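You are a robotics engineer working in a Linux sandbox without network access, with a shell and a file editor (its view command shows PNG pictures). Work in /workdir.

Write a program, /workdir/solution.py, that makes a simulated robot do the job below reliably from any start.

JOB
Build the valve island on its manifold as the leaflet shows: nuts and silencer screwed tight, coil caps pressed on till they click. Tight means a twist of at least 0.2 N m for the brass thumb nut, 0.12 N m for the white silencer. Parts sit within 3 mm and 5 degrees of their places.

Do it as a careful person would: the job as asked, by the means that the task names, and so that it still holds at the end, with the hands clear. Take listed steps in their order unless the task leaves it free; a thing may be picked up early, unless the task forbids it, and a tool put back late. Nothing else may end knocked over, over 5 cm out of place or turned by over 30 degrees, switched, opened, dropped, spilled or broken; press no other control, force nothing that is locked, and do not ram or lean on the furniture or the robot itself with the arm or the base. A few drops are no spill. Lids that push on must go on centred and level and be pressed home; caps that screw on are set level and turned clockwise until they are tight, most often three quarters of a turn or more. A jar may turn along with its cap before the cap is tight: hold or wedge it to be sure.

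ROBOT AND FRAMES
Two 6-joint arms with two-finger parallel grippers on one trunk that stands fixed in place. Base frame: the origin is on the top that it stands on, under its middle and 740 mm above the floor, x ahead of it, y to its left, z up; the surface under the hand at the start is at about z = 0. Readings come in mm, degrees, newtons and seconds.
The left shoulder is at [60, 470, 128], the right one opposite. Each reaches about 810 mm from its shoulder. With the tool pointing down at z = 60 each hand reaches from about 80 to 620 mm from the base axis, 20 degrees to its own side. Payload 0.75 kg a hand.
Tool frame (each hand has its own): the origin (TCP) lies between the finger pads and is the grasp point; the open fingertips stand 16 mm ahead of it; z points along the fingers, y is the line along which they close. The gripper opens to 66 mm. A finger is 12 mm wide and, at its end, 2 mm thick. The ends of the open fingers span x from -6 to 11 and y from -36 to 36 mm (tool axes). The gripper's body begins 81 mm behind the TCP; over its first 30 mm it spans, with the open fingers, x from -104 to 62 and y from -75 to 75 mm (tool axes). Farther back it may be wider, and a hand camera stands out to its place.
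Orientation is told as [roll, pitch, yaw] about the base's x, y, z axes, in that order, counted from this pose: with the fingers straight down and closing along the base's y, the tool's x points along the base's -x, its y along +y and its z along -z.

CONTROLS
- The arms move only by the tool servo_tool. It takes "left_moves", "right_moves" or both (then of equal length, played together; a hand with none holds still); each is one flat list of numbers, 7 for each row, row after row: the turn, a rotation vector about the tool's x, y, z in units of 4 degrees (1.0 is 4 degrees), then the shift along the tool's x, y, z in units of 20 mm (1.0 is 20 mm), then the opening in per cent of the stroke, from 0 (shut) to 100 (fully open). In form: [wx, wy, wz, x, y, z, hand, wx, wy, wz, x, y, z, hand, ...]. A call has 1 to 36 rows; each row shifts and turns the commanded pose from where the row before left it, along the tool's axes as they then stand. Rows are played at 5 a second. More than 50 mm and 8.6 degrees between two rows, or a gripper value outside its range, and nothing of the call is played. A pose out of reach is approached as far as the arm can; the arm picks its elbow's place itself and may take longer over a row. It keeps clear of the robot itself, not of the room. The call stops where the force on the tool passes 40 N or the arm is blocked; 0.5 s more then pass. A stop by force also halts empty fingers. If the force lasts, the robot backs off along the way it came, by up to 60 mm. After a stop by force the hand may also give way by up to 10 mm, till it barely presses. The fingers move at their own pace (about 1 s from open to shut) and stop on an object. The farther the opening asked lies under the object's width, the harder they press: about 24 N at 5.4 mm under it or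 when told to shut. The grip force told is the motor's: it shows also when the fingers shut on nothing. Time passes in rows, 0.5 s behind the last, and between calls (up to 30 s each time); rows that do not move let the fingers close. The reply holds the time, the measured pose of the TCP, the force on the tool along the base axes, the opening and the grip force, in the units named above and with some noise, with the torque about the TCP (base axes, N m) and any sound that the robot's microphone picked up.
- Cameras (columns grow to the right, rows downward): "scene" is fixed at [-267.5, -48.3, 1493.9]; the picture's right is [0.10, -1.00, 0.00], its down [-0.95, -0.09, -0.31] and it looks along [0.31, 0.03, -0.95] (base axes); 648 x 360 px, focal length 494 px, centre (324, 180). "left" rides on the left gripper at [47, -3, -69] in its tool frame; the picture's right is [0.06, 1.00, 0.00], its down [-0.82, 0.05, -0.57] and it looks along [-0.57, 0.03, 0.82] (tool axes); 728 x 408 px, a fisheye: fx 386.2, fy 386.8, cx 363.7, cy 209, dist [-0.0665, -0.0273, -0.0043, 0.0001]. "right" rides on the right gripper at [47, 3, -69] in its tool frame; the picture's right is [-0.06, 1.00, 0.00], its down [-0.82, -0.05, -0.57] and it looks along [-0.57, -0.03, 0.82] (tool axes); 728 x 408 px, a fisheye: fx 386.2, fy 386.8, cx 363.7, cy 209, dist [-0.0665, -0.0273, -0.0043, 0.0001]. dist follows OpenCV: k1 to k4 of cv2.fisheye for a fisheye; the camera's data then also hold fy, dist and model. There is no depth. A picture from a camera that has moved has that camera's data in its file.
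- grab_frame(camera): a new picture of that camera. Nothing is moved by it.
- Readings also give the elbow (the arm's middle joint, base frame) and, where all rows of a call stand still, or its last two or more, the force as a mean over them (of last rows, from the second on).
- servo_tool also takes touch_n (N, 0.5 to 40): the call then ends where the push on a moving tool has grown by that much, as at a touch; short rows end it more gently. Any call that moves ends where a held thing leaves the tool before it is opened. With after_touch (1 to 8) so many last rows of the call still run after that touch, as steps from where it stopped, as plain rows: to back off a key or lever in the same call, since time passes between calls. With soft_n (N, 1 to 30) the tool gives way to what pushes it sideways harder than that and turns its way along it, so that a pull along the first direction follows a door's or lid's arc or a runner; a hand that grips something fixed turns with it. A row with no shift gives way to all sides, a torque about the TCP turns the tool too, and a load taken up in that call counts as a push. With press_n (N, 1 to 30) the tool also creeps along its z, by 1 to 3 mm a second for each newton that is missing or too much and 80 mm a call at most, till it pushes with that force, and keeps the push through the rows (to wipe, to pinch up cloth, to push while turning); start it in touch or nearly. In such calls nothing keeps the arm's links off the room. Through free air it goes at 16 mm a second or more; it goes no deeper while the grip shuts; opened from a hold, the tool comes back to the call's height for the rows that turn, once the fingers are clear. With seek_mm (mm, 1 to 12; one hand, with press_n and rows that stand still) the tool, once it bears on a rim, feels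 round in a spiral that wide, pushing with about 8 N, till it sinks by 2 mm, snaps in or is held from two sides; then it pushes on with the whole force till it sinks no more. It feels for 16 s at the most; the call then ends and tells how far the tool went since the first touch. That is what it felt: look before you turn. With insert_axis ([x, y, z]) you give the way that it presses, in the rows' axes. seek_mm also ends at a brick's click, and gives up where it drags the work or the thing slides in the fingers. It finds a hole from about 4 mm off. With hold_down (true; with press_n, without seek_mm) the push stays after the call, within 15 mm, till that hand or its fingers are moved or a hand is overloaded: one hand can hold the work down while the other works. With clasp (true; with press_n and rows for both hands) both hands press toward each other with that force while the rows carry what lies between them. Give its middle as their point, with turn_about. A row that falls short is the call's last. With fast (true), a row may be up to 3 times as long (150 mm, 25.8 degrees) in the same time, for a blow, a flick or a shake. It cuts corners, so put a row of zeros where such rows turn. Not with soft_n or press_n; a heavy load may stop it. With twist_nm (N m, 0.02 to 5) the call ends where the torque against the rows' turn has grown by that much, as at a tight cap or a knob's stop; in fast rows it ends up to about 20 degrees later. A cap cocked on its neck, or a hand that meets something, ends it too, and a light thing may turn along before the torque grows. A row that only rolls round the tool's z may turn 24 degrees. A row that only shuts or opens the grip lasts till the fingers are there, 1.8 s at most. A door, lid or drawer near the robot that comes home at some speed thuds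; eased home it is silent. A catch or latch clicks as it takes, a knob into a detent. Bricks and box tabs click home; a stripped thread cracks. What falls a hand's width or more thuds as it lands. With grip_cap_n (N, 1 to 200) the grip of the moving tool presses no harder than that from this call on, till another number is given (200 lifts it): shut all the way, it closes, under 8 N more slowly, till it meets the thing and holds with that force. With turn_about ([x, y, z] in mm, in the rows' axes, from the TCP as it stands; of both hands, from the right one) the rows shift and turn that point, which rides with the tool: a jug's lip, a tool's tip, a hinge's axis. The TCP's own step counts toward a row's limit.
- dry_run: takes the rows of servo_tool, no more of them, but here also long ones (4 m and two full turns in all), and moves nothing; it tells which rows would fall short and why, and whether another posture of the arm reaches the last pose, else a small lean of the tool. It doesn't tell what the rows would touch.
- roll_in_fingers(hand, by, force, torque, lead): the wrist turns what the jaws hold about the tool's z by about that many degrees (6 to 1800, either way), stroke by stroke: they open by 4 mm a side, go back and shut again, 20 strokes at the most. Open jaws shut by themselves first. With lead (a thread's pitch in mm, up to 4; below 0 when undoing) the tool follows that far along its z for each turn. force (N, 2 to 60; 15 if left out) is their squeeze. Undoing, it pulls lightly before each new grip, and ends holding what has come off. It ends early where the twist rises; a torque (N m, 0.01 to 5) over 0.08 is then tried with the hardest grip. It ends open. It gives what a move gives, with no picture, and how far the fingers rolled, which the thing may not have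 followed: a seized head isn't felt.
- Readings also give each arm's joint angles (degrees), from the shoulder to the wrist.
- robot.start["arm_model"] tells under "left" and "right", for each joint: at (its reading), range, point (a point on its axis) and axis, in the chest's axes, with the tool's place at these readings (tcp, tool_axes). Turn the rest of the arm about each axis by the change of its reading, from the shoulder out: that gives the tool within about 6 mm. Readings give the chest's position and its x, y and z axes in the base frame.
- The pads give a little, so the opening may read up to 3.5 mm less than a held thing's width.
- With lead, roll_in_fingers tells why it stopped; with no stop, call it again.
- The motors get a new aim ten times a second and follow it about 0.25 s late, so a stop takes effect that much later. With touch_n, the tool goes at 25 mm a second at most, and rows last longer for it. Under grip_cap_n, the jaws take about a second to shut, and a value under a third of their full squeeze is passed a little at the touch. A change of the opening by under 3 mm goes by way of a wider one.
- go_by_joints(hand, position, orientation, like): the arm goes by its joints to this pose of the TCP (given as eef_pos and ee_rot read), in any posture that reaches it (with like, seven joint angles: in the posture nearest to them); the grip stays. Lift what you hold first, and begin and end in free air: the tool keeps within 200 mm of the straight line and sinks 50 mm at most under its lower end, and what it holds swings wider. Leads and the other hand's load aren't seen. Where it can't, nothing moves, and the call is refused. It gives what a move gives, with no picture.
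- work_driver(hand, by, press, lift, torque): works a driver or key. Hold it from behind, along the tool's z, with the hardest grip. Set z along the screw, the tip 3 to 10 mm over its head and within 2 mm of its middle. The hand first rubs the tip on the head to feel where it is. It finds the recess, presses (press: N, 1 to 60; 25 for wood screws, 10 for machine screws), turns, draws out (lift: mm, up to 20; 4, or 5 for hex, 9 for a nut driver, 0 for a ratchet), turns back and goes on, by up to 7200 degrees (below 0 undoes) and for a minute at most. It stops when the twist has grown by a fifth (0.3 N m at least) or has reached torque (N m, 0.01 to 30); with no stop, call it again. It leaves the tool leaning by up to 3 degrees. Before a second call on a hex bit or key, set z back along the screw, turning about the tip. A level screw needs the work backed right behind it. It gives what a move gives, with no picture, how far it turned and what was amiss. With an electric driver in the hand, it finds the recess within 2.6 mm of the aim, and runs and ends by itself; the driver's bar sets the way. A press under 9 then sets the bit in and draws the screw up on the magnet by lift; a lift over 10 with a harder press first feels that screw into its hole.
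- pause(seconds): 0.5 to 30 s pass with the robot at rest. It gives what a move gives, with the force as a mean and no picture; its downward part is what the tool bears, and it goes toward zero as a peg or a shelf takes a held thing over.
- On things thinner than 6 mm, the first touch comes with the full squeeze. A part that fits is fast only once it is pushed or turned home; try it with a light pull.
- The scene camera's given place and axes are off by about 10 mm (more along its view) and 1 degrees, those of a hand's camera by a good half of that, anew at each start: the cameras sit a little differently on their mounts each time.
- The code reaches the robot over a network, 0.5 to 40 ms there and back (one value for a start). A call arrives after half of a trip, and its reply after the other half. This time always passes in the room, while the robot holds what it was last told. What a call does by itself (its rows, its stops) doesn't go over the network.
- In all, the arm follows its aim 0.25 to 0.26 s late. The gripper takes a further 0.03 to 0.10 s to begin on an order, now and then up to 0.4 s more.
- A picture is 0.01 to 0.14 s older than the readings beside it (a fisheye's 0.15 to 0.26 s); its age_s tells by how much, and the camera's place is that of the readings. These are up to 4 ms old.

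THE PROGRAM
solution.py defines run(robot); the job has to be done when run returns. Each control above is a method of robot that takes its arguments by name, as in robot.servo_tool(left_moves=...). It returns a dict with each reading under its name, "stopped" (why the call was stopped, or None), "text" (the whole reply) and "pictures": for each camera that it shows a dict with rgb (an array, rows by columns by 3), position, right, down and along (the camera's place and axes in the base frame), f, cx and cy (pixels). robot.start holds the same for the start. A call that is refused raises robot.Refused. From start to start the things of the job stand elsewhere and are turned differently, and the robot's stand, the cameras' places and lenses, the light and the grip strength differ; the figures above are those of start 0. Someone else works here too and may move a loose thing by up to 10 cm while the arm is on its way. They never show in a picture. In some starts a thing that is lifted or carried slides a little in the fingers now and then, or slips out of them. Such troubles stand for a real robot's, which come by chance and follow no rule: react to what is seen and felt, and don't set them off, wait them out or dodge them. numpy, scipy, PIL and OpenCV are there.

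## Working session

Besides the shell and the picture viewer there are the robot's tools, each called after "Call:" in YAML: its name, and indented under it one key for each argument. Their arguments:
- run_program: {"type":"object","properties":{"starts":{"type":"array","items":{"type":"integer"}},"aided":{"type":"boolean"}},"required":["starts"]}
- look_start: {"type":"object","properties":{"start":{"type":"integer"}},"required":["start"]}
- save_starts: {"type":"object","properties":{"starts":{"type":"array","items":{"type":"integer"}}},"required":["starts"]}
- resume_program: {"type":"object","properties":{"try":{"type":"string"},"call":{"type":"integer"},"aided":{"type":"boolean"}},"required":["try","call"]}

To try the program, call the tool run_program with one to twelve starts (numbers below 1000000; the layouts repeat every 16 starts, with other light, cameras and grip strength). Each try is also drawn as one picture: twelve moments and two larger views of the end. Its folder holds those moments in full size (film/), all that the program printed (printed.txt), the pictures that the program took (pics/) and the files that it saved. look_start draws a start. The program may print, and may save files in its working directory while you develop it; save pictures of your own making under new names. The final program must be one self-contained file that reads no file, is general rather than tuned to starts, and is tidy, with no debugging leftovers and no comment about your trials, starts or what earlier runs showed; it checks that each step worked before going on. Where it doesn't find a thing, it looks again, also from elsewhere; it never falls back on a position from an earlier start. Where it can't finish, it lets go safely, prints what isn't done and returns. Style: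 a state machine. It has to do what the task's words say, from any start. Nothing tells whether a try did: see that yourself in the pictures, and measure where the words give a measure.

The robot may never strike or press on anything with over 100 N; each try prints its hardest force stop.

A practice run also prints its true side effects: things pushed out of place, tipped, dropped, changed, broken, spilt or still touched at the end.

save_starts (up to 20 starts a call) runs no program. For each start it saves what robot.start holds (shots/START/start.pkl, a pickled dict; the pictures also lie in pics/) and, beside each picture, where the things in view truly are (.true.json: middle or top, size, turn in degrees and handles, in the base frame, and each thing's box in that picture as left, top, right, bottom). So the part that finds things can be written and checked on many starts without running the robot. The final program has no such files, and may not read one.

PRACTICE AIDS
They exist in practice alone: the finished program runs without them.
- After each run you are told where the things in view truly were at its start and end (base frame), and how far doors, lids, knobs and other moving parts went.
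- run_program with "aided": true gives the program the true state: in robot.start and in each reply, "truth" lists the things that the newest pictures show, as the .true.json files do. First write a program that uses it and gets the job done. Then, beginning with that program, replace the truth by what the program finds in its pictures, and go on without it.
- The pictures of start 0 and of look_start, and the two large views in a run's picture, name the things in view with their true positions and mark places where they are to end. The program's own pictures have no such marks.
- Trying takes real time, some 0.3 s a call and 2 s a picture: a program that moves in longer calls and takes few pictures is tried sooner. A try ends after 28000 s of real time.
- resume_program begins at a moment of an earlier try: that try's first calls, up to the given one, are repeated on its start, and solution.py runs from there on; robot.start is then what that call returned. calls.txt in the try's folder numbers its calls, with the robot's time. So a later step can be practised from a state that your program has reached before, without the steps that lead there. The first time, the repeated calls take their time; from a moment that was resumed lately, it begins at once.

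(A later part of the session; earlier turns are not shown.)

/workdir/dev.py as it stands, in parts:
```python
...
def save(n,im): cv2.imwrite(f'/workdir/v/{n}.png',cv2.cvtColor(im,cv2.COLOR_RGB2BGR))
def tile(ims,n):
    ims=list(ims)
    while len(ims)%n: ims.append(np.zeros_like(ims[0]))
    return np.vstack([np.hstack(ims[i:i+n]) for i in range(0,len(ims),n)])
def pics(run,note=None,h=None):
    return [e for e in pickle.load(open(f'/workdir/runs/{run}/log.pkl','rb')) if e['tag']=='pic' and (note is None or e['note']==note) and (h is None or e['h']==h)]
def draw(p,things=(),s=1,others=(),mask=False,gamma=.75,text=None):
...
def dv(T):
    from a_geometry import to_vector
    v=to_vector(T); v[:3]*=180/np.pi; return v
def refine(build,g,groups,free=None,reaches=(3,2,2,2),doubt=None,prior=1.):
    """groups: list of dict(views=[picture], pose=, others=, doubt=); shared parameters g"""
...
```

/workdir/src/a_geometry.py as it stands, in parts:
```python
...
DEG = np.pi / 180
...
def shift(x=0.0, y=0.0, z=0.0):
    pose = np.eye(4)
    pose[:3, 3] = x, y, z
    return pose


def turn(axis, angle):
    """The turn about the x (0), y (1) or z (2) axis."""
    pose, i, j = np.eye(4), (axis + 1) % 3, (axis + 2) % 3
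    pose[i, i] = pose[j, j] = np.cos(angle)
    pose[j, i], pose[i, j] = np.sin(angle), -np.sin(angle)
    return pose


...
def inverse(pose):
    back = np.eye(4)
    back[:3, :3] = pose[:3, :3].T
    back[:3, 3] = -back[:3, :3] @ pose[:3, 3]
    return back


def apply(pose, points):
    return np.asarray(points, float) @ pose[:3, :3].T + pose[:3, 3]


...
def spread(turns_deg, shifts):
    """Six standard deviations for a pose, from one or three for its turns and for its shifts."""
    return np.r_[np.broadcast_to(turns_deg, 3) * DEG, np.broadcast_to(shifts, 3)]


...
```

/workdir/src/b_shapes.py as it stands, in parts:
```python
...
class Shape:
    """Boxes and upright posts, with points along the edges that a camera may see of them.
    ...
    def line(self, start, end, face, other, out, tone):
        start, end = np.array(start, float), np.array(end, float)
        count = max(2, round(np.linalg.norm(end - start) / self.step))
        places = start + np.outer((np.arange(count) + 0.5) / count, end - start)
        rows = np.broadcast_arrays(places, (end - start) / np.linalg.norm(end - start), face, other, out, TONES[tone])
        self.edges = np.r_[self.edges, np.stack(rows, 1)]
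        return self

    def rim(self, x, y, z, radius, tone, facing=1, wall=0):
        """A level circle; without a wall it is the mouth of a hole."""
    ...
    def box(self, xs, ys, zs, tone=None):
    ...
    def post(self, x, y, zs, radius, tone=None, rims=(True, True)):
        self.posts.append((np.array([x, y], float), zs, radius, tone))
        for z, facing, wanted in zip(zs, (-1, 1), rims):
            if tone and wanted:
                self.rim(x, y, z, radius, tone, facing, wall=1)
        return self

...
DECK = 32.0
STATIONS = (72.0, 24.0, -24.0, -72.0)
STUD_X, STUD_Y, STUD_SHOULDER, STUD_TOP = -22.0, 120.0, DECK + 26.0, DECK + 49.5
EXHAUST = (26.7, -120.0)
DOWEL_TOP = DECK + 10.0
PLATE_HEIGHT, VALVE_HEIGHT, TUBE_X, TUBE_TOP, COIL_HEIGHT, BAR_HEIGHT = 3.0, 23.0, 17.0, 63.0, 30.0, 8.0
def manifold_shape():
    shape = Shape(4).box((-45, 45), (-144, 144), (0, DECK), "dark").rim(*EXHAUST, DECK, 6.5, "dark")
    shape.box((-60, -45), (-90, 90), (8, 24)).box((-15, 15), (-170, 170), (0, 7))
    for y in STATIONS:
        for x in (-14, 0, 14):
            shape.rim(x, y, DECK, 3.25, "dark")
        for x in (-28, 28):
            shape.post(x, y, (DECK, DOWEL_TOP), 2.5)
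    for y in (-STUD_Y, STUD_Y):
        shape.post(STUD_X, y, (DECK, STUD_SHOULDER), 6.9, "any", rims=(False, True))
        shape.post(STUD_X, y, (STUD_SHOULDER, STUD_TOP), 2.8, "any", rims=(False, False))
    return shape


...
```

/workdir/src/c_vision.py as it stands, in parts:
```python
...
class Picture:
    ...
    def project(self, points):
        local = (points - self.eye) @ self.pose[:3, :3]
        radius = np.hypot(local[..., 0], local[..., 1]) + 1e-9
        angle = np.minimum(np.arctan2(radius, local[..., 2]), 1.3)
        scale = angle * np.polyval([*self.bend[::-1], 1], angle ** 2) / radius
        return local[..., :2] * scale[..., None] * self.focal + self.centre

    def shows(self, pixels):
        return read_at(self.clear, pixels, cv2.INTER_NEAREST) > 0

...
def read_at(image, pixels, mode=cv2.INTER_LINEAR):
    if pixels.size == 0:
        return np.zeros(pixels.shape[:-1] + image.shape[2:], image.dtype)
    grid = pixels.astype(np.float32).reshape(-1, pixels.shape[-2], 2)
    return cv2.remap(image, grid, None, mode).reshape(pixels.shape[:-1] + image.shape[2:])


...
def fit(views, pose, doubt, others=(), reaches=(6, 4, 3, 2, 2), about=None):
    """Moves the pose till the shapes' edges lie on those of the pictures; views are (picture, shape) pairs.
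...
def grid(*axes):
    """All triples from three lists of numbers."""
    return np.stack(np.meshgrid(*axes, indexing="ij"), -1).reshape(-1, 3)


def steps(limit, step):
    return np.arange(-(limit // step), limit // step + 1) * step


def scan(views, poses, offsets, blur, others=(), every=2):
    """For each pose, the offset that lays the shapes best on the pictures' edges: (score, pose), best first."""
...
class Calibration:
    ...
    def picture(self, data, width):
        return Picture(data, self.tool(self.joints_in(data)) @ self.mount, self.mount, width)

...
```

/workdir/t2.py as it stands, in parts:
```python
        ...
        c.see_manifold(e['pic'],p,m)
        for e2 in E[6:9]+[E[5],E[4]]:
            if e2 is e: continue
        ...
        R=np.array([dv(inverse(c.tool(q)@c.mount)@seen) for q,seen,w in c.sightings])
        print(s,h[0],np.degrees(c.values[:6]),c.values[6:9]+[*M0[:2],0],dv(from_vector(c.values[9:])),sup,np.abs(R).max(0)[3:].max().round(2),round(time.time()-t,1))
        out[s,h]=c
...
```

```bash
cd /workdir; cat > t1.py <<'E'
from dev import *
from c_vision import *
C=pickle.load(open('v/cal.pkl','rb')); ims=[]
def L(g): return Shape(4).line((0,g['w'],g['z']),(0,-g['w'],g['z']),(-1,0,1),0,(-1,0,-1),'light').line((0,g['w'],g['z']),(g['tx'],g['w'],g['tz']),(-1,0,1),0,(0,1,0),'light').line((0,-g['w'],g['z']),(g['tx'],-g['w'],g['tz']),(-1,0,1),0,(0,-1,0),'light').line((g['tx'],g['w'],g['tz']),(g['tx'],-g['w'],g['tz']),(-1,0,1),0,(0,0,1),'light')
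G=[]
for s in range(12):
    P=[C[s,h].picture(e['pic'],66) for h in SHOULDERS for e in pics(f'006_start{s}',None,h) if e['note'] in('survey','manifold','fingers') and e['r'][h+'_width']>60]
    best=[]
    for tx in ((100,130,160,190) if s==0 else (bx,)):
        S=L(dict(w=209,z=2,tx=tx,tz=250)); r=scan([(p,S) for p in P[4:9]+P[14:19]],[shift(145,0,0)@turn(2,a*DEG) for a in steps(8,1)],grid(steps(30,3),steps(90,3),[0]),3,every=3)[0]; best.append((r[0],tx,r[1]))
    sc,bx,T=max(best,key=lambda b:b[0]); print(s,round(sc,2),bx,dv(T)); G.append(dict(views=P,pose=T,doubt=spread((.01,.01,5),(20,20,.01))))
g=refine(L,dict(w=209,z=2,tx=bx,tz=250),G,reaches=(15,12,8,6,4,3),prior=20)
for x in G: print(dv(x['pose']),round(x['support'],2))
B=Shape(3).post(-10,0,(0,40),48,'any').post(-10,0,(40,400),18,'any')
for y in(-470,470): B.post(60,y,(0,10),105,'any').post(60,y,(10,80),70,'any')
for s,h,k in [(3,'left',4),(3,'right',4),(0,'left',4),(3,'left',0),(3,'right',3),(0,'left',9)]:
    p=C[s,h].picture(pics(f'006_start{s}',None,h)[k]['pic'],66); ims.append(draw(p,[(L(g),G[s]['pose']),(B,C[s,h].base)],gamma=.55))
save('a',tile(ims,2))
E
python3 t1.py
```

```text
0 0.87 130 [  0.   0.   1. 157.   0.   0.]
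1 0.77 130 [  0.   0.  -1. 151.  21.   0.]
2 0.71 130 [  0.   0.   1. 148.  36.   0.]
3 0.85 130 [  0.   0.   5. 142.  15.   0.]
4 0.69 130 [  0.   0.  -1. 151.  42.   0.]
5 0.55 130 [  0.   0.  -1. 151.  21.   0.]
6 0.86 130 [  0.   0.   0. 157.   9.   0.]
7 0.59 130 [  0.   0.  -2. 127.   3.   0.]
8 0.77 130 [  0.   0.  -2. 157. -36.   0.]
9 0.83 130 [  0.   0.   4. 133. -18.   0.]
10 0.83 130 [  0.   0.  -1. 139. -15.   0.]
11 0.88 130 [  0.   0.  -1. 151.   3.   0.]
{'w': (210.81, 0.05), 'z': (3.9, 0.1), 'tx': (139.29, 1.34), 'tz': (248.25, 2.21)} 0.694
[ -0.     0.     1.51 157.23  -3.69  -0.  ] 0.85
[ -0.     0.    -1.42 148.82  26.59   0.  ] 0.71
[ -0.    -0.     0.49 145.22  43.05   0.  ] 0.75
[ -0.    -0.     5.21 140.1   16.08  -0.  ] 0.7
[ -0.    -0.    -2.59 149.67  48.89   0.  ] 0.85
[  0.    -0.    -0.62 149.54  20.64   0.  ] 0.42
[ -0.    -0.    -0.3  154.52  10.51   0.  ] 0.84
[ -0.    -0.    -1.6  126.04  -0.3   -0.  ] 0.43
[ -0.     0.    -1.68 157.02 -38.87  -0.  ] 0.81
[  0.    -0.     3.57 131.76 -19.13   0.  ] 0.7
[  0.     0.    -1.27 136.56 -17.23  -0.  ] 0.61
[ -0.     0.    -1.59 149.38   5.83   0.  ] 0.66
```

View /workdir/v/a.png

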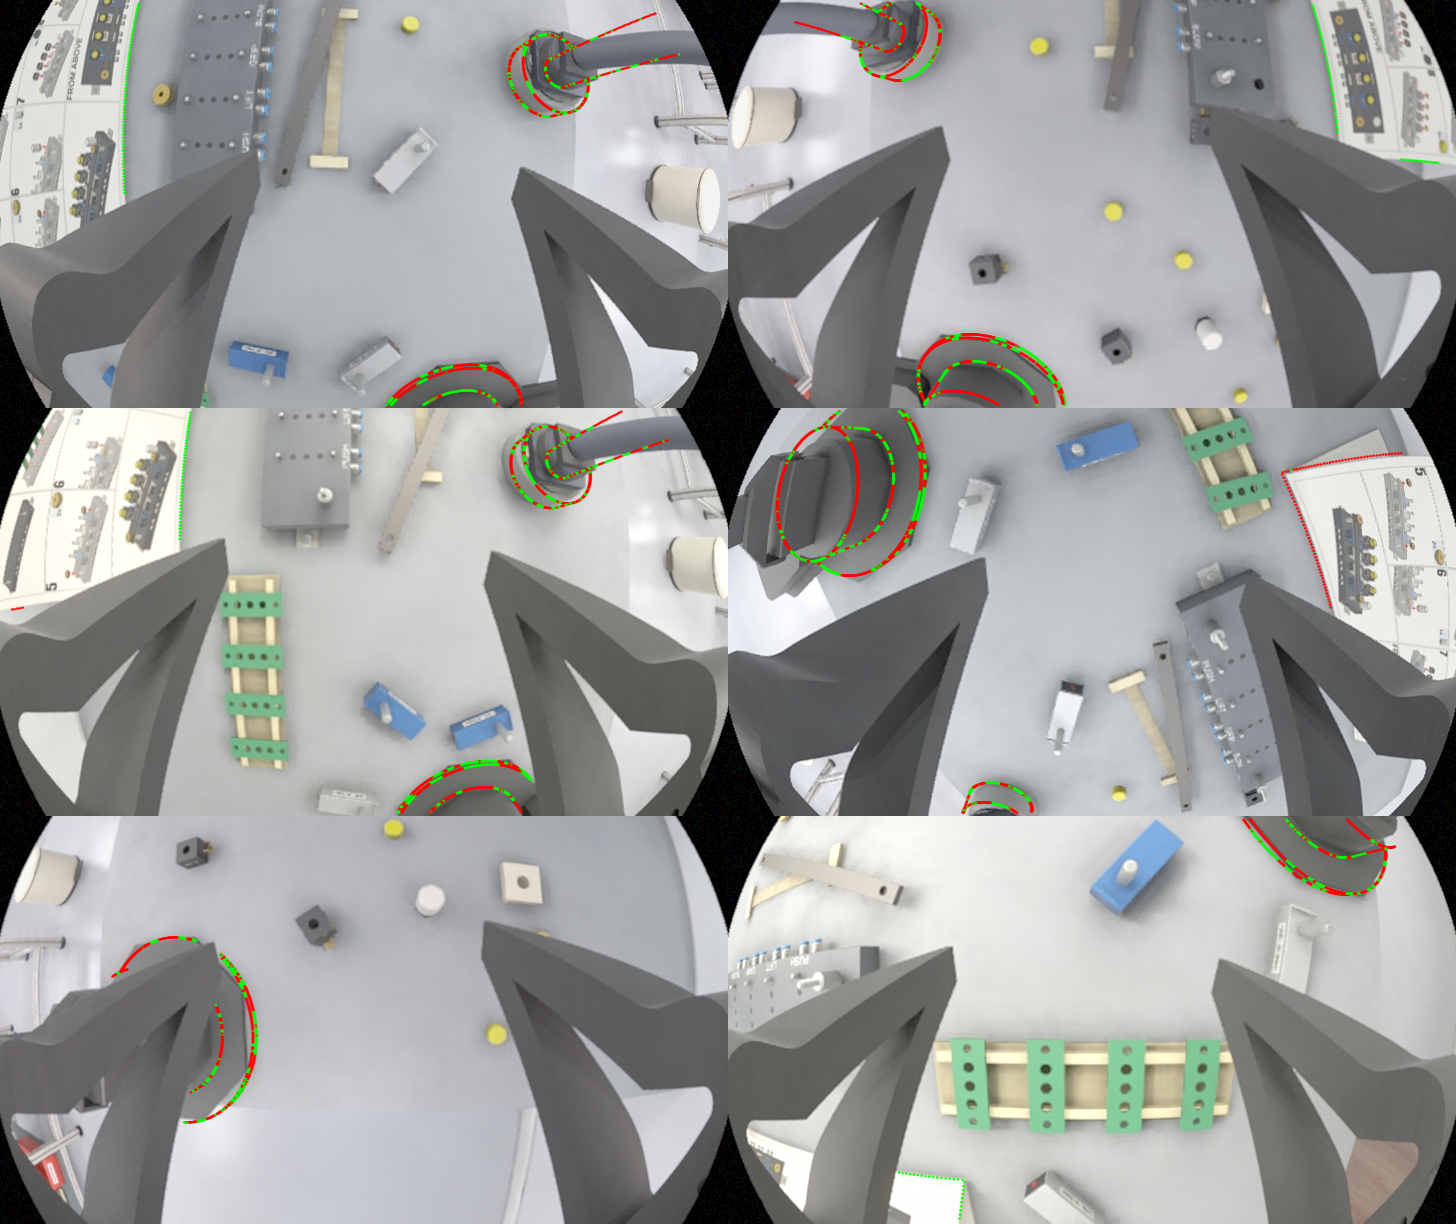

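```bash
cd /workdir; python3 - <<'E'
s=open('src/b_shapes.py').read()
s=s.replace('EXHAUST = (26.7, -120.0)','EXHAUST = (27.0, -120.0)').replace('DECK + 26.0, DECK + 49.5','DECK + 26.3, DECK + 50.0').replace('DOWEL_TOP = DECK + 10.0','DOWEL_TOP = DECK + 10.7')
s=s.replace('(-45, 45), (-144, 144)','(-44.9, 44.9), (-144.8, 144.8)').replace('shape.rim(x, y, DECK, 3.25, "dark")','shape.rim(x, y, DECK + 0.3, 3.27, "dark")').replace('STUD_TOP), 2.8,','STUD_TOP), 2.9,')
open('src/b_shapes.py','w').write(s)
s=open('t2.py').read()
s=s.replace("for e2 in E[6:9]+[E[5],E[4]]:","for e2 in E[6:9]+[E[5],E[4],E[0],E[1]]+(pics('005_start0','manifold',h)[::2] if s==0 else []):")
s=s.replace("sup,np.abs","sup[:6],np.abs")
open('t2.py','w').write(s)
E
python3 t2.py | head -6
cat > t3.py <<'E'
from dev import *
from c_vision import *
C=pickle.load(open('v/cal.pkl','rb'))
def valve(g,tone='blue'): return Shape().box((-g['l'],g['l']),(-g['w'],g['w']),(0,g['h']),tone).box((g['rx'],g['l']),(-g['w'],g['w']),(g['h'],g['rh']),tone).post(g['tx'],0,(g['h'],g['th']),g['tr'],'any',rims=(True,False)).rim(g['tx'],0,g['tt'],g['ttr'],'any')
def plate(g):
    s=Shape().box((-g['l'],g['l']),(-g['w'],g['w']),(0,3),'green')
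    for x,r in((0,g['r']),(14,g['r']),(-14,g['r']),(28,g['dr']),(-28,g['dr'])): s.rim(x,0,3,r,'any')
    return s
def coil(g):
    s=Shape().box((g['x0'],g['x1']),(-g['w'],g['w']),(0,g['h']),'dark').rim(0,0,g['h'],g['r'],'dark').box((g['px'],g['x0']),(-g['pw'],g['pw']),(g['p0'],g['p1']),'dark')
    for y in(-1,1): s.box((g['bx'],g['px']),(y*g['by']-.4,y*g['by']+.4),(g['b0'],g['b1']),'brass')
    return s
def cap(g): return Shape().post(0,0,(0,g['h']),g['r'],'yellow').rim(0,0,g['h2'],g['r2'],'any')
def nut(g): return Shape().post(0,0,(g['z0'],g['h']),g['r'],'brass').rim(0,0,g['h'],g['r2'],'dark')
def sil(g): return Shape().post(0,0,(g['z0'],g['h']),g['r'],'any').rim(0,0,g['h2'],g['r2'],'any').post(0,0,(g['x0'],g['z0']),g['xr'],'dark',rims=(True,False)).post(0,0,(0,g['x0']),g['sr'],'dark',rims=(True,False))
def bar(g): return Shape().box((-g['l'],g['l']),(-g['w'],g['w']),(0,g['h']),'dark').rim(g['hy'],0,g['h'],g['r'],'dark').rim(-g['hy'],0,g['h'],g['r'],'dark')
V=dict(l=35,w=13,h=23,rx=32,rh=26,tx=17,th=61,tr=4.4,tt=63,ttr=3.3)
J={'blue':(valve,V,(174,288,0),range(0,360,5)),'silver':(lambda g:valve(g,'any'),V,(227,413,0),range(0,360,5)),
 'plate':(plate,dict(l=35,w=13,r=4.1,dr=3.15),(330,227,14),(0,)),
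 'coil':(coil,dict(x0=-14,x1=14,w=13,h=30,r=5.2,px=-18,pw=8.8,p0=8,p1=28,bx=-25,by=5,b0=16,b1=22),(291,-349,0),range(0,360,5)),
 'cap':(cap,dict(h=12.3,r=9.5,h2=14,r2=8.3),(204,-302,0),(0,)),'nut':(nut,dict(z0=6,h=16,r=12.4,r2=3.15),(42,-95,0),(0,)),
 'silencer':(sil,dict(z0=17,h=50,r=11.5,h2=51.5,r2=10,x0=10,xr=9,sr=6),(262,-275,0),(0,)),'bar':(bar,dict(w=8,l=134,h=8,hy=120,r=3.55),(140,-10,6),(66,68,70))}
ims=[]
for name in J:
    build,g,c,yaws=J[name]; E=pics('006_start0',name); P=[C[0,e['h']].picture(e['pic'],66) for e in E]; S=build(g); v=[(p,S) for p in P]
    T=scan(v,[shift(c[0]-270,c[1]+55,c[2])@turn(2,y*DEG) for y in yaws],grid(steps(14,1.5),steps(14,1.5),[0]),3,every=4)[0][1]
    T=fit(v,T,spread((3,3,5) if name=='bar' else (.01,.01,5),(10,10,2))).pose; print(name,dv(T)+[0,0,0,270,-55,0])
    G=[dict(views=[p],pose=T,doubt=spread(.25,.6)) for p in P]; g=refine(build,g,G,reaches=(4,3,3,2,2)); print('   ',np.mean([dv(inverse(T)@x['pose']) for x in G],0),np.std([dv(inverse(T)@x['pose']) for x in G],0))
    if name in('nut','silencer','coil'):
      for x in G[:4]:
        u,w=x['views'][0].project(apply(x['pose'],[0,0,15])); ims.append(cv2.getRectSubPix(draw(x['views'][0],[(build(g),x['pose'])],2),(360,360),(2.*u,2.*w)))
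save('a',tile(ims,4))
E
python3 t3.py
```

```text
0 l [ 0.3  -0.26  0.16  0.41  0.22  2.69] [-1.11 -2.58 -1.35] [ 0.11 -0.19  0.02 -1.3   0.18 -0.16] [(0.96, 1.9), (0.94, 2.1), (0.86, 0.8), (0.85, 2.8), (0.65, 16.6), (0.69, 5.6)] 5.47 18.9
0 r [-1.57  0.08  0.11  4.5  -0.24 -1.81] [11.13 -1.74  1.57] [ 0.02 -0.4  -0.01 -0.53  0.05  0.04] [(0.93, 0.5), (0.93, 1.8), (0.93, 1.0), (0.94, 3.0), (0.87, 1.5), (0.91, 0.8)] 2.86 16.2
1 l [ 0.73 -0.02 -0.07 -2.28 -0.32 -1.45] [ 4.66  1.05 -0.41] [ 0.03 -0.33 -0.01 -0.21 -0.03 -0.05] [(0.82, 6.2), (0.9, 1.1), (0.86, 0.6), (0.87, 1.7), (0.8, 3.0), (0.85, 0.6)] 3.71 7.3
1 r [ 0.19  0.14  0.88 -0.61  1.03 -1.2 ] [4.9  1.17 3.01] [-0.07 -0.34 -0.01 -0.03  0.03 -0.02] [(0.85, 5.7), (0.78, 1.6), (0.8, 1.1), (0.86, 5.5), (0.85, 3.2), (0.83, 0.7)] 3.08 7.2
2 l [-0.6   0.16  0.24  2.01  1.23 -3.9 ] [ 0.4  -1.06  0.44] [-0.02 -0.12 -0.02  0.03 -0.05 -0.01] [(0.88, 8.5), (0.9, 0.7), (0.91, 0.4), (0.95, 2.2), (0.92, 0.7), (0.92, 1.4)] 6.28 6.2
2 r [ 0.48  0.12  0.19 -1.65  1.39 -2.23] [0.96 1.94 1.17] [-0.23 -0.32 -0.01 -0.18  0.01 -0.04] [(0.93, 6.3), (0.94, 1.3), (0.93, 0.8), (0.95, 1.9), (0.88, 2.4), (0.93, 0.5)] 4.54 7.5
blue [  0.    -0.   -39.62 171.65 287.45  -0.04]
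{'l': (34.74, 0.06), 'w': (12.81, 0.03), 'h': (22.81, 0.16), 'rx': (32.14, 0.08), 'rh': (26.12, 0.22), 'tx': (17.03, 0.06), 'th': (61.0, 3.16), 'tr': (4.44, 0.02), 'tt': (61.62, 0.23), 'ttr': (3.59, 0.06)} 0.848
    [ 0.16 -0.03 -0.07 -0.05 -0.09  0.15] [0.15 0.13 0.05 0.22 0.54 0.34]
silver [ -0.     0.   170.51 223.17 412.     0.46]
{'l': (34.72, 0.08), 'w': (12.84, 0.04), 'h': (22.96, 0.18), 'rx': (32.08, 0.1), 'rh': (26.07, 0.21), 'tx': (17.07, 0.1), 'th': (61.0, 3.16), 'tr': (4.36, 0.04), 'tt': (62.05, 0.24), 'ttr': (3.56, 0.09)} 0.887
    [-0.06  0.03 -0.07 -0.13  0.09  0.  ] [0.08 0.06 0.03 0.18 0.09 0.29]
plate [  0.    -0.    -0.   327.95 227.24  13.66]
{'l': (34.8, 0.05), 'w': (12.87, 0.02), 'r': (4.08, 0.03), 'dr': (3.18, 0.04)} 0.941
    [ 0.   -0.04 -0.01  0.    0.01  0.01] [0.02 0.02 0.04 0.36 0.31 0.21]
coil [  -0.      0.    100.11  289.47 -338.28   -0.52]
{'x0': (-13.89, 0.05), 'x1': (13.83, 0.05), 'w': (12.84, 0.03), 'h': (29.79, 0.11), 'r': (5.19, 0.03), 'px': (-17.92, 0.06), 'pw': (8.8, 0.07), 'p0': (8.26, 0.29), 'p1': (27.69, 0.19), 'bx': (-24.88, 0.08), 'by': (5.05, 0.03), 'b0': (16.42, 0.2), 'b1': (22.03, 0.14)} 0.824
    [-0.02  0.01 -0.04  0.16  0.04  0.05] [0.08 0.07 0.1  0.3  0.18 0.29]
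cap [  -0.     -0.     -0.    203.43 -301.53   -0.21]
{'h': (12.12, 0.14), 'r': (9.46, 0.03), 'h2': (13.89, 0.14), 'r2': (8.06, 0.04)} 0.898
    [-0.02  0.03  0.    0.14  0.1   0.02] [0.02 0.02 0.   0.29 0.22 0.18]
nut [  0.    -0.    -0.    38.84 -95.48  -0.32]
{'z0': (6.2, 0.41), 'h': (15.77, 0.37), 'r': (12.33, 0.05), 'r2': (3.13, 0.07)} 0.962
    [ 0.01  0.   -0.    0.01  0.12  0.  ] [0.03 0.02 0.   0.25 0.29 0.2 ]
silencer [  -0.     -0.     -0.02  258.58 -274.83   -0.1 ]
{'z0': (17.09, 0.31), 'h': (49.59, 0.26), 'r': (11.46, 0.03), 'h2': (51.13, 0.26), 'r2': (9.9, 0.04), 'x0': (16.17, 0.35), 'xr': (12.46, 0.08), 'sr': (6.48, 0.2)} 0.762
    [ 0.05 -0.01 -0.   -0.04 -0.    0.01] [0.04 0.08 0.   0.2  0.24 0.33]
bar [  2.53  -1.31  68.4  139.45  -9.48   5.57]
{'w': (7.94, 0.01), 'l': (133.79, 0.23), 'h': (7.52, 0.05), 'hy': (120.12, 0.22), 'r': (3.53, 0.06)} 0.892
    [-0.08 -0.08  0.04  0.08  0.16  0.24] [0.06 0.17 0.13 0.41 0.6  0.35]
```

View /workdir/v/a.png

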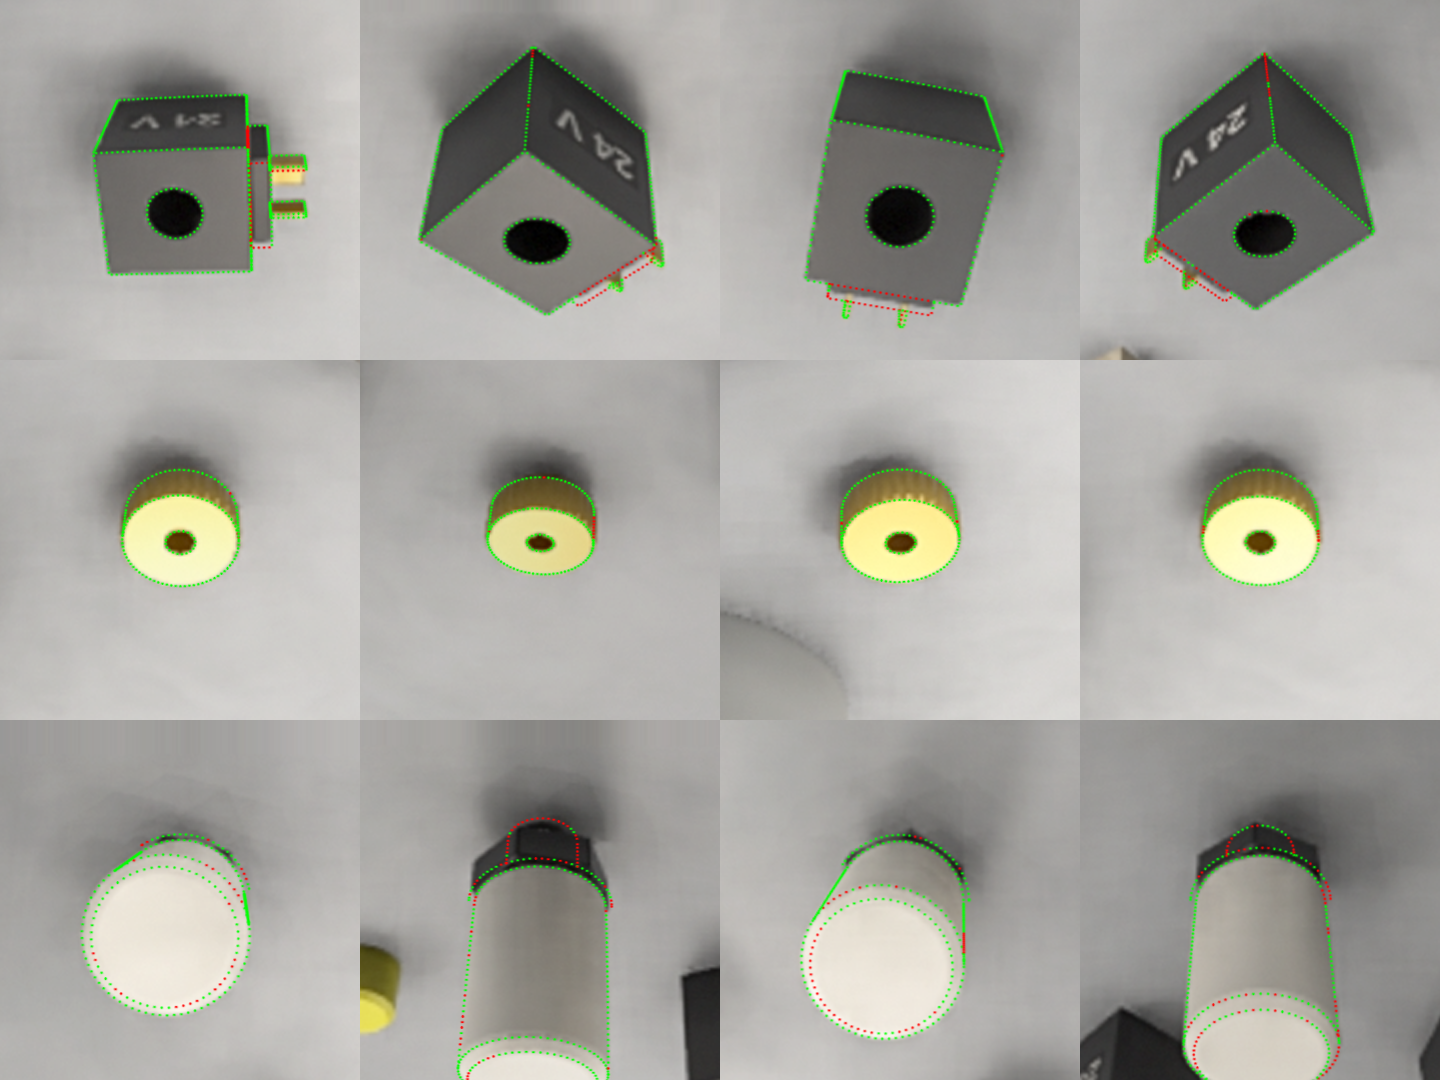

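```bash
cd /workdir; sed -i 's/p0=8,p1=28/p0=10,p1=25/; s/x0=10,xr=9,sr=6/x0=9,xr=11.8,sr=6/; s/^for name in J:/for name in ("coil","silencer"):/' t3.py; python3 t3.py
cat > t1.py <<'E'
from dev import *
from c_vision import *
import json
C=pickle.load(open('v/cal.pkl','rb')); out={}
for s in range(12):
    L=pickle.load(open(f'runs/006_start{s}/log.pkl','rb')); M=L[0]['M']
    for h in SHOULDERS:
        P=[C[s,h].picture(e['pic'],66) for e in pics(f'006_start{s}','survey',h)]
        G=grid(np.arange(-400,130,20),np.arange(-560,561,20),[0.])
        cs=[]
        for p in P: uv=p.project(G); cs.append(read_at(p.smooth,uv)[p.shows(uv)])
        grey=np.median(np.concatenate(cs),0); print(s,h,grey,[int(np.median(c[:,1])) for c in cs],np.percentile(np.concatenate(cs)[:,1],[20,90]))
        for t in L[0]['truth']:
            z={'green':17,'blue ':23,'silve':23,'black':30,'clamp':t['centre'][2]+4,'yello':14}[t['name'][:5]]; T=shift(t['centre'][0]-M[0],t['centre'][1]-M[1],z)@turn(2,t['yaw']*DEG)
            o={'green':(0,7,0),'black':(9,0,0)}.get(t['name'][:5],(0,0,0))
            for p in P:
                uv=p.project(apply(T,[o]))
                if p.shows(uv)[0] and np.linalg.norm(p.eye-T[:3,3])<480: out.setdefault(t['name'],[]).append(read_at(p.smooth,uv)[0]/grey)
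for k,v in out.items():
    v=np.array(v); m=v.max(1); print(k,len(v),'lum',np.percentile(v.mean(1),[3,15,50,85,97]),'r',np.percentile(v[:,0]/m,[10,50,90]),'g',np.percentile(v[:,1]/m,[10,50,90]),'b',np.percentile(v[:,2]/m,[10,50,90]))
E
python3 t1.py
```

```text
coil [  -0.      0.    100.05  289.45 -338.33   -0.48]
{'x0': (-13.87, 0.05), 'x1': (13.83, 0.05), 'w': (12.84, 0.03), 'h': (29.77, 0.11), 'r': (5.19, 0.03), 'px': (-17.94, 0.06), 'pw': (8.76, 0.06), 'p0': (8.36, 0.29), 'p1': (25.74, 0.13), 'bx': (-24.87, 0.08), 'by': (5.05, 0.03), 'b0': (16.43, 0.19), 'b1': (21.99, 0.14)} 0.854
    [-0.02  0.   -0.03  0.19  0.02  0.03] [0.09 0.07 0.11 0.3  0.18 0.29]
silencer [  -0.     -0.     -0.02  258.58 -274.85   -0.08]
{'z0': (17.04, 0.33), 'h': (49.5, 0.28), 'r': (11.47, 0.03), 'h2': (51.06, 0.27), 'r2': (9.9, 0.04), 'x0': (10.22, 0.38), 'xr': (12.29, 0.07), 'sr': (5.9, 0.3)} 0.739
    [ 0.05 -0.01 -0.   -0.06  0.04  0.02] [0.04 0.1  0.   0.2  0.23 0.35]
0 left [170.02 171.29 165.36] [191, 167, 172, 180, 152, 168] [135.32 217.29]
0 right [156.09 154.31 150.7 ] [127, 150, 160, 176, 156, 152] [ 93.36 189.44]
1 left [159.81 153.58 146.28] [153, 150, 150, 153, 160, 151] [122.37 189.42]
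1 right [170.09 176.28 173.71] [171, 151, 198, 189, 178, 151] [108.6  206.03]
2 left [122.7  145.85 162.03] [159, 150, 141, 147, 153, 119] [111.46 182.62]
2 right [147.38 153.44 157.9 ] [140, 152, 150, 168, 167, 156] [105.63 184.52]
3 left [121.09 125.63 131.31] [131, 124, 120, 128, 128, 126] [ 88.21 164.07]
3 right [134.56 136.73 142.28] [144, 125, 146, 144, 138, 136] [ 90.35 159.29]
4 left [148.12 149.46 153.92] [166, 164, 121, 156, 140, 149] [105.81 192.94]
4 right [167.12 172.89 176.63] [178, 159, 182, 196, 164, 169] [110.29 203.95]
5 left [132.79 128.97 121.87] [134, 131, 127, 123, 132, 129] [ 96.51 166.99]
5 right [130.89 133.02 132.55] [136, 136, 137, 143, 125, 130] [ 89.93 150.56]
6 left [156.21 151.46 147.25] [160, 151, 144, 150, 169, 148] [112.87 201.57]
6 right [182.93 177.5  169.05] [170, 172, 171, 190, 175, 184] [122.49 202.38]
7 left [128.47 130.4  133.2 ] [135, 126, 127, 136, 137, 120] [ 91.86 165.59]
7 right [139.2  151.29 157.15] [134, 151, 150, 168, 138, 155] [ 91.7  177.37]
8 left [148.14 156.31 160.93] [182, 150, 152, 170, 154, 145] [112.75 199.32]
8 right [182.59 185.09 185.96] [186, 180, 198, 205, 194, 169] [119.08 218.5 ]
9 left [136.52 132.12 130.65] [147, 128, 127, 130, 134, 134] [ 96.01 171.31]
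9 right [161.23 158.21 159.55] [155, 157, 159, 164, 158, 156] [112.92 180.75]
10 left [123.18 132.64 137.26] [127, 139, 129, 133, 130, 137] [ 94.34 179.18]
10 right [133.08 135.53 132.2 ] [113, 143, 138, 142, 129, 135] [ 74.58 163.83]
11 left [135.36 140.35 144.5 ] [155, 134, 133, 145, 146, 136] [ 94.45 172.01]
11 right [128.5  137.9  147.48] [136, 128, 139, 148, 146, 134] [ 87.29 159.38]
green seal plate 178 lum [0.19 0.43 0.61 0.67 0.73] r [0.46 0.49 0.57] g [1. 1. 1.] b [0.61 0.64 0.65]
blue valve 96 lum [0.55 0.59 0.69 0.88 1.01] r [0.32 0.36 0.52] g [0.59 0.61 0.72] b [1. 1. 1.]
silver valve 87 lum [0.83 0.96 1.21 1.41 1.77] r [1. 1. 1.] g [0.98 0.98 0.99] b [0.95 0.96 0.98]
clamp bar 53 lum [0.36 0.4  0.55 0.85 1.01] r [1. 1. 1.] g [0.93 0.94 0.95] b [0.87 0.88 0.89]
black coil 183 lum [0.3  0.33 0.44 0.55 0.66] r [0.99 1.   1.  ] g [0.97 0.98 0.99] b [0.96 0.98 1.  ]
yellow coil cap 142 lum [0.89 0.98 1.1  1.2  1.28] r [1. 1. 1.] g [0.94 0.94 0.98] b [0.15 0.23 0.33]
```

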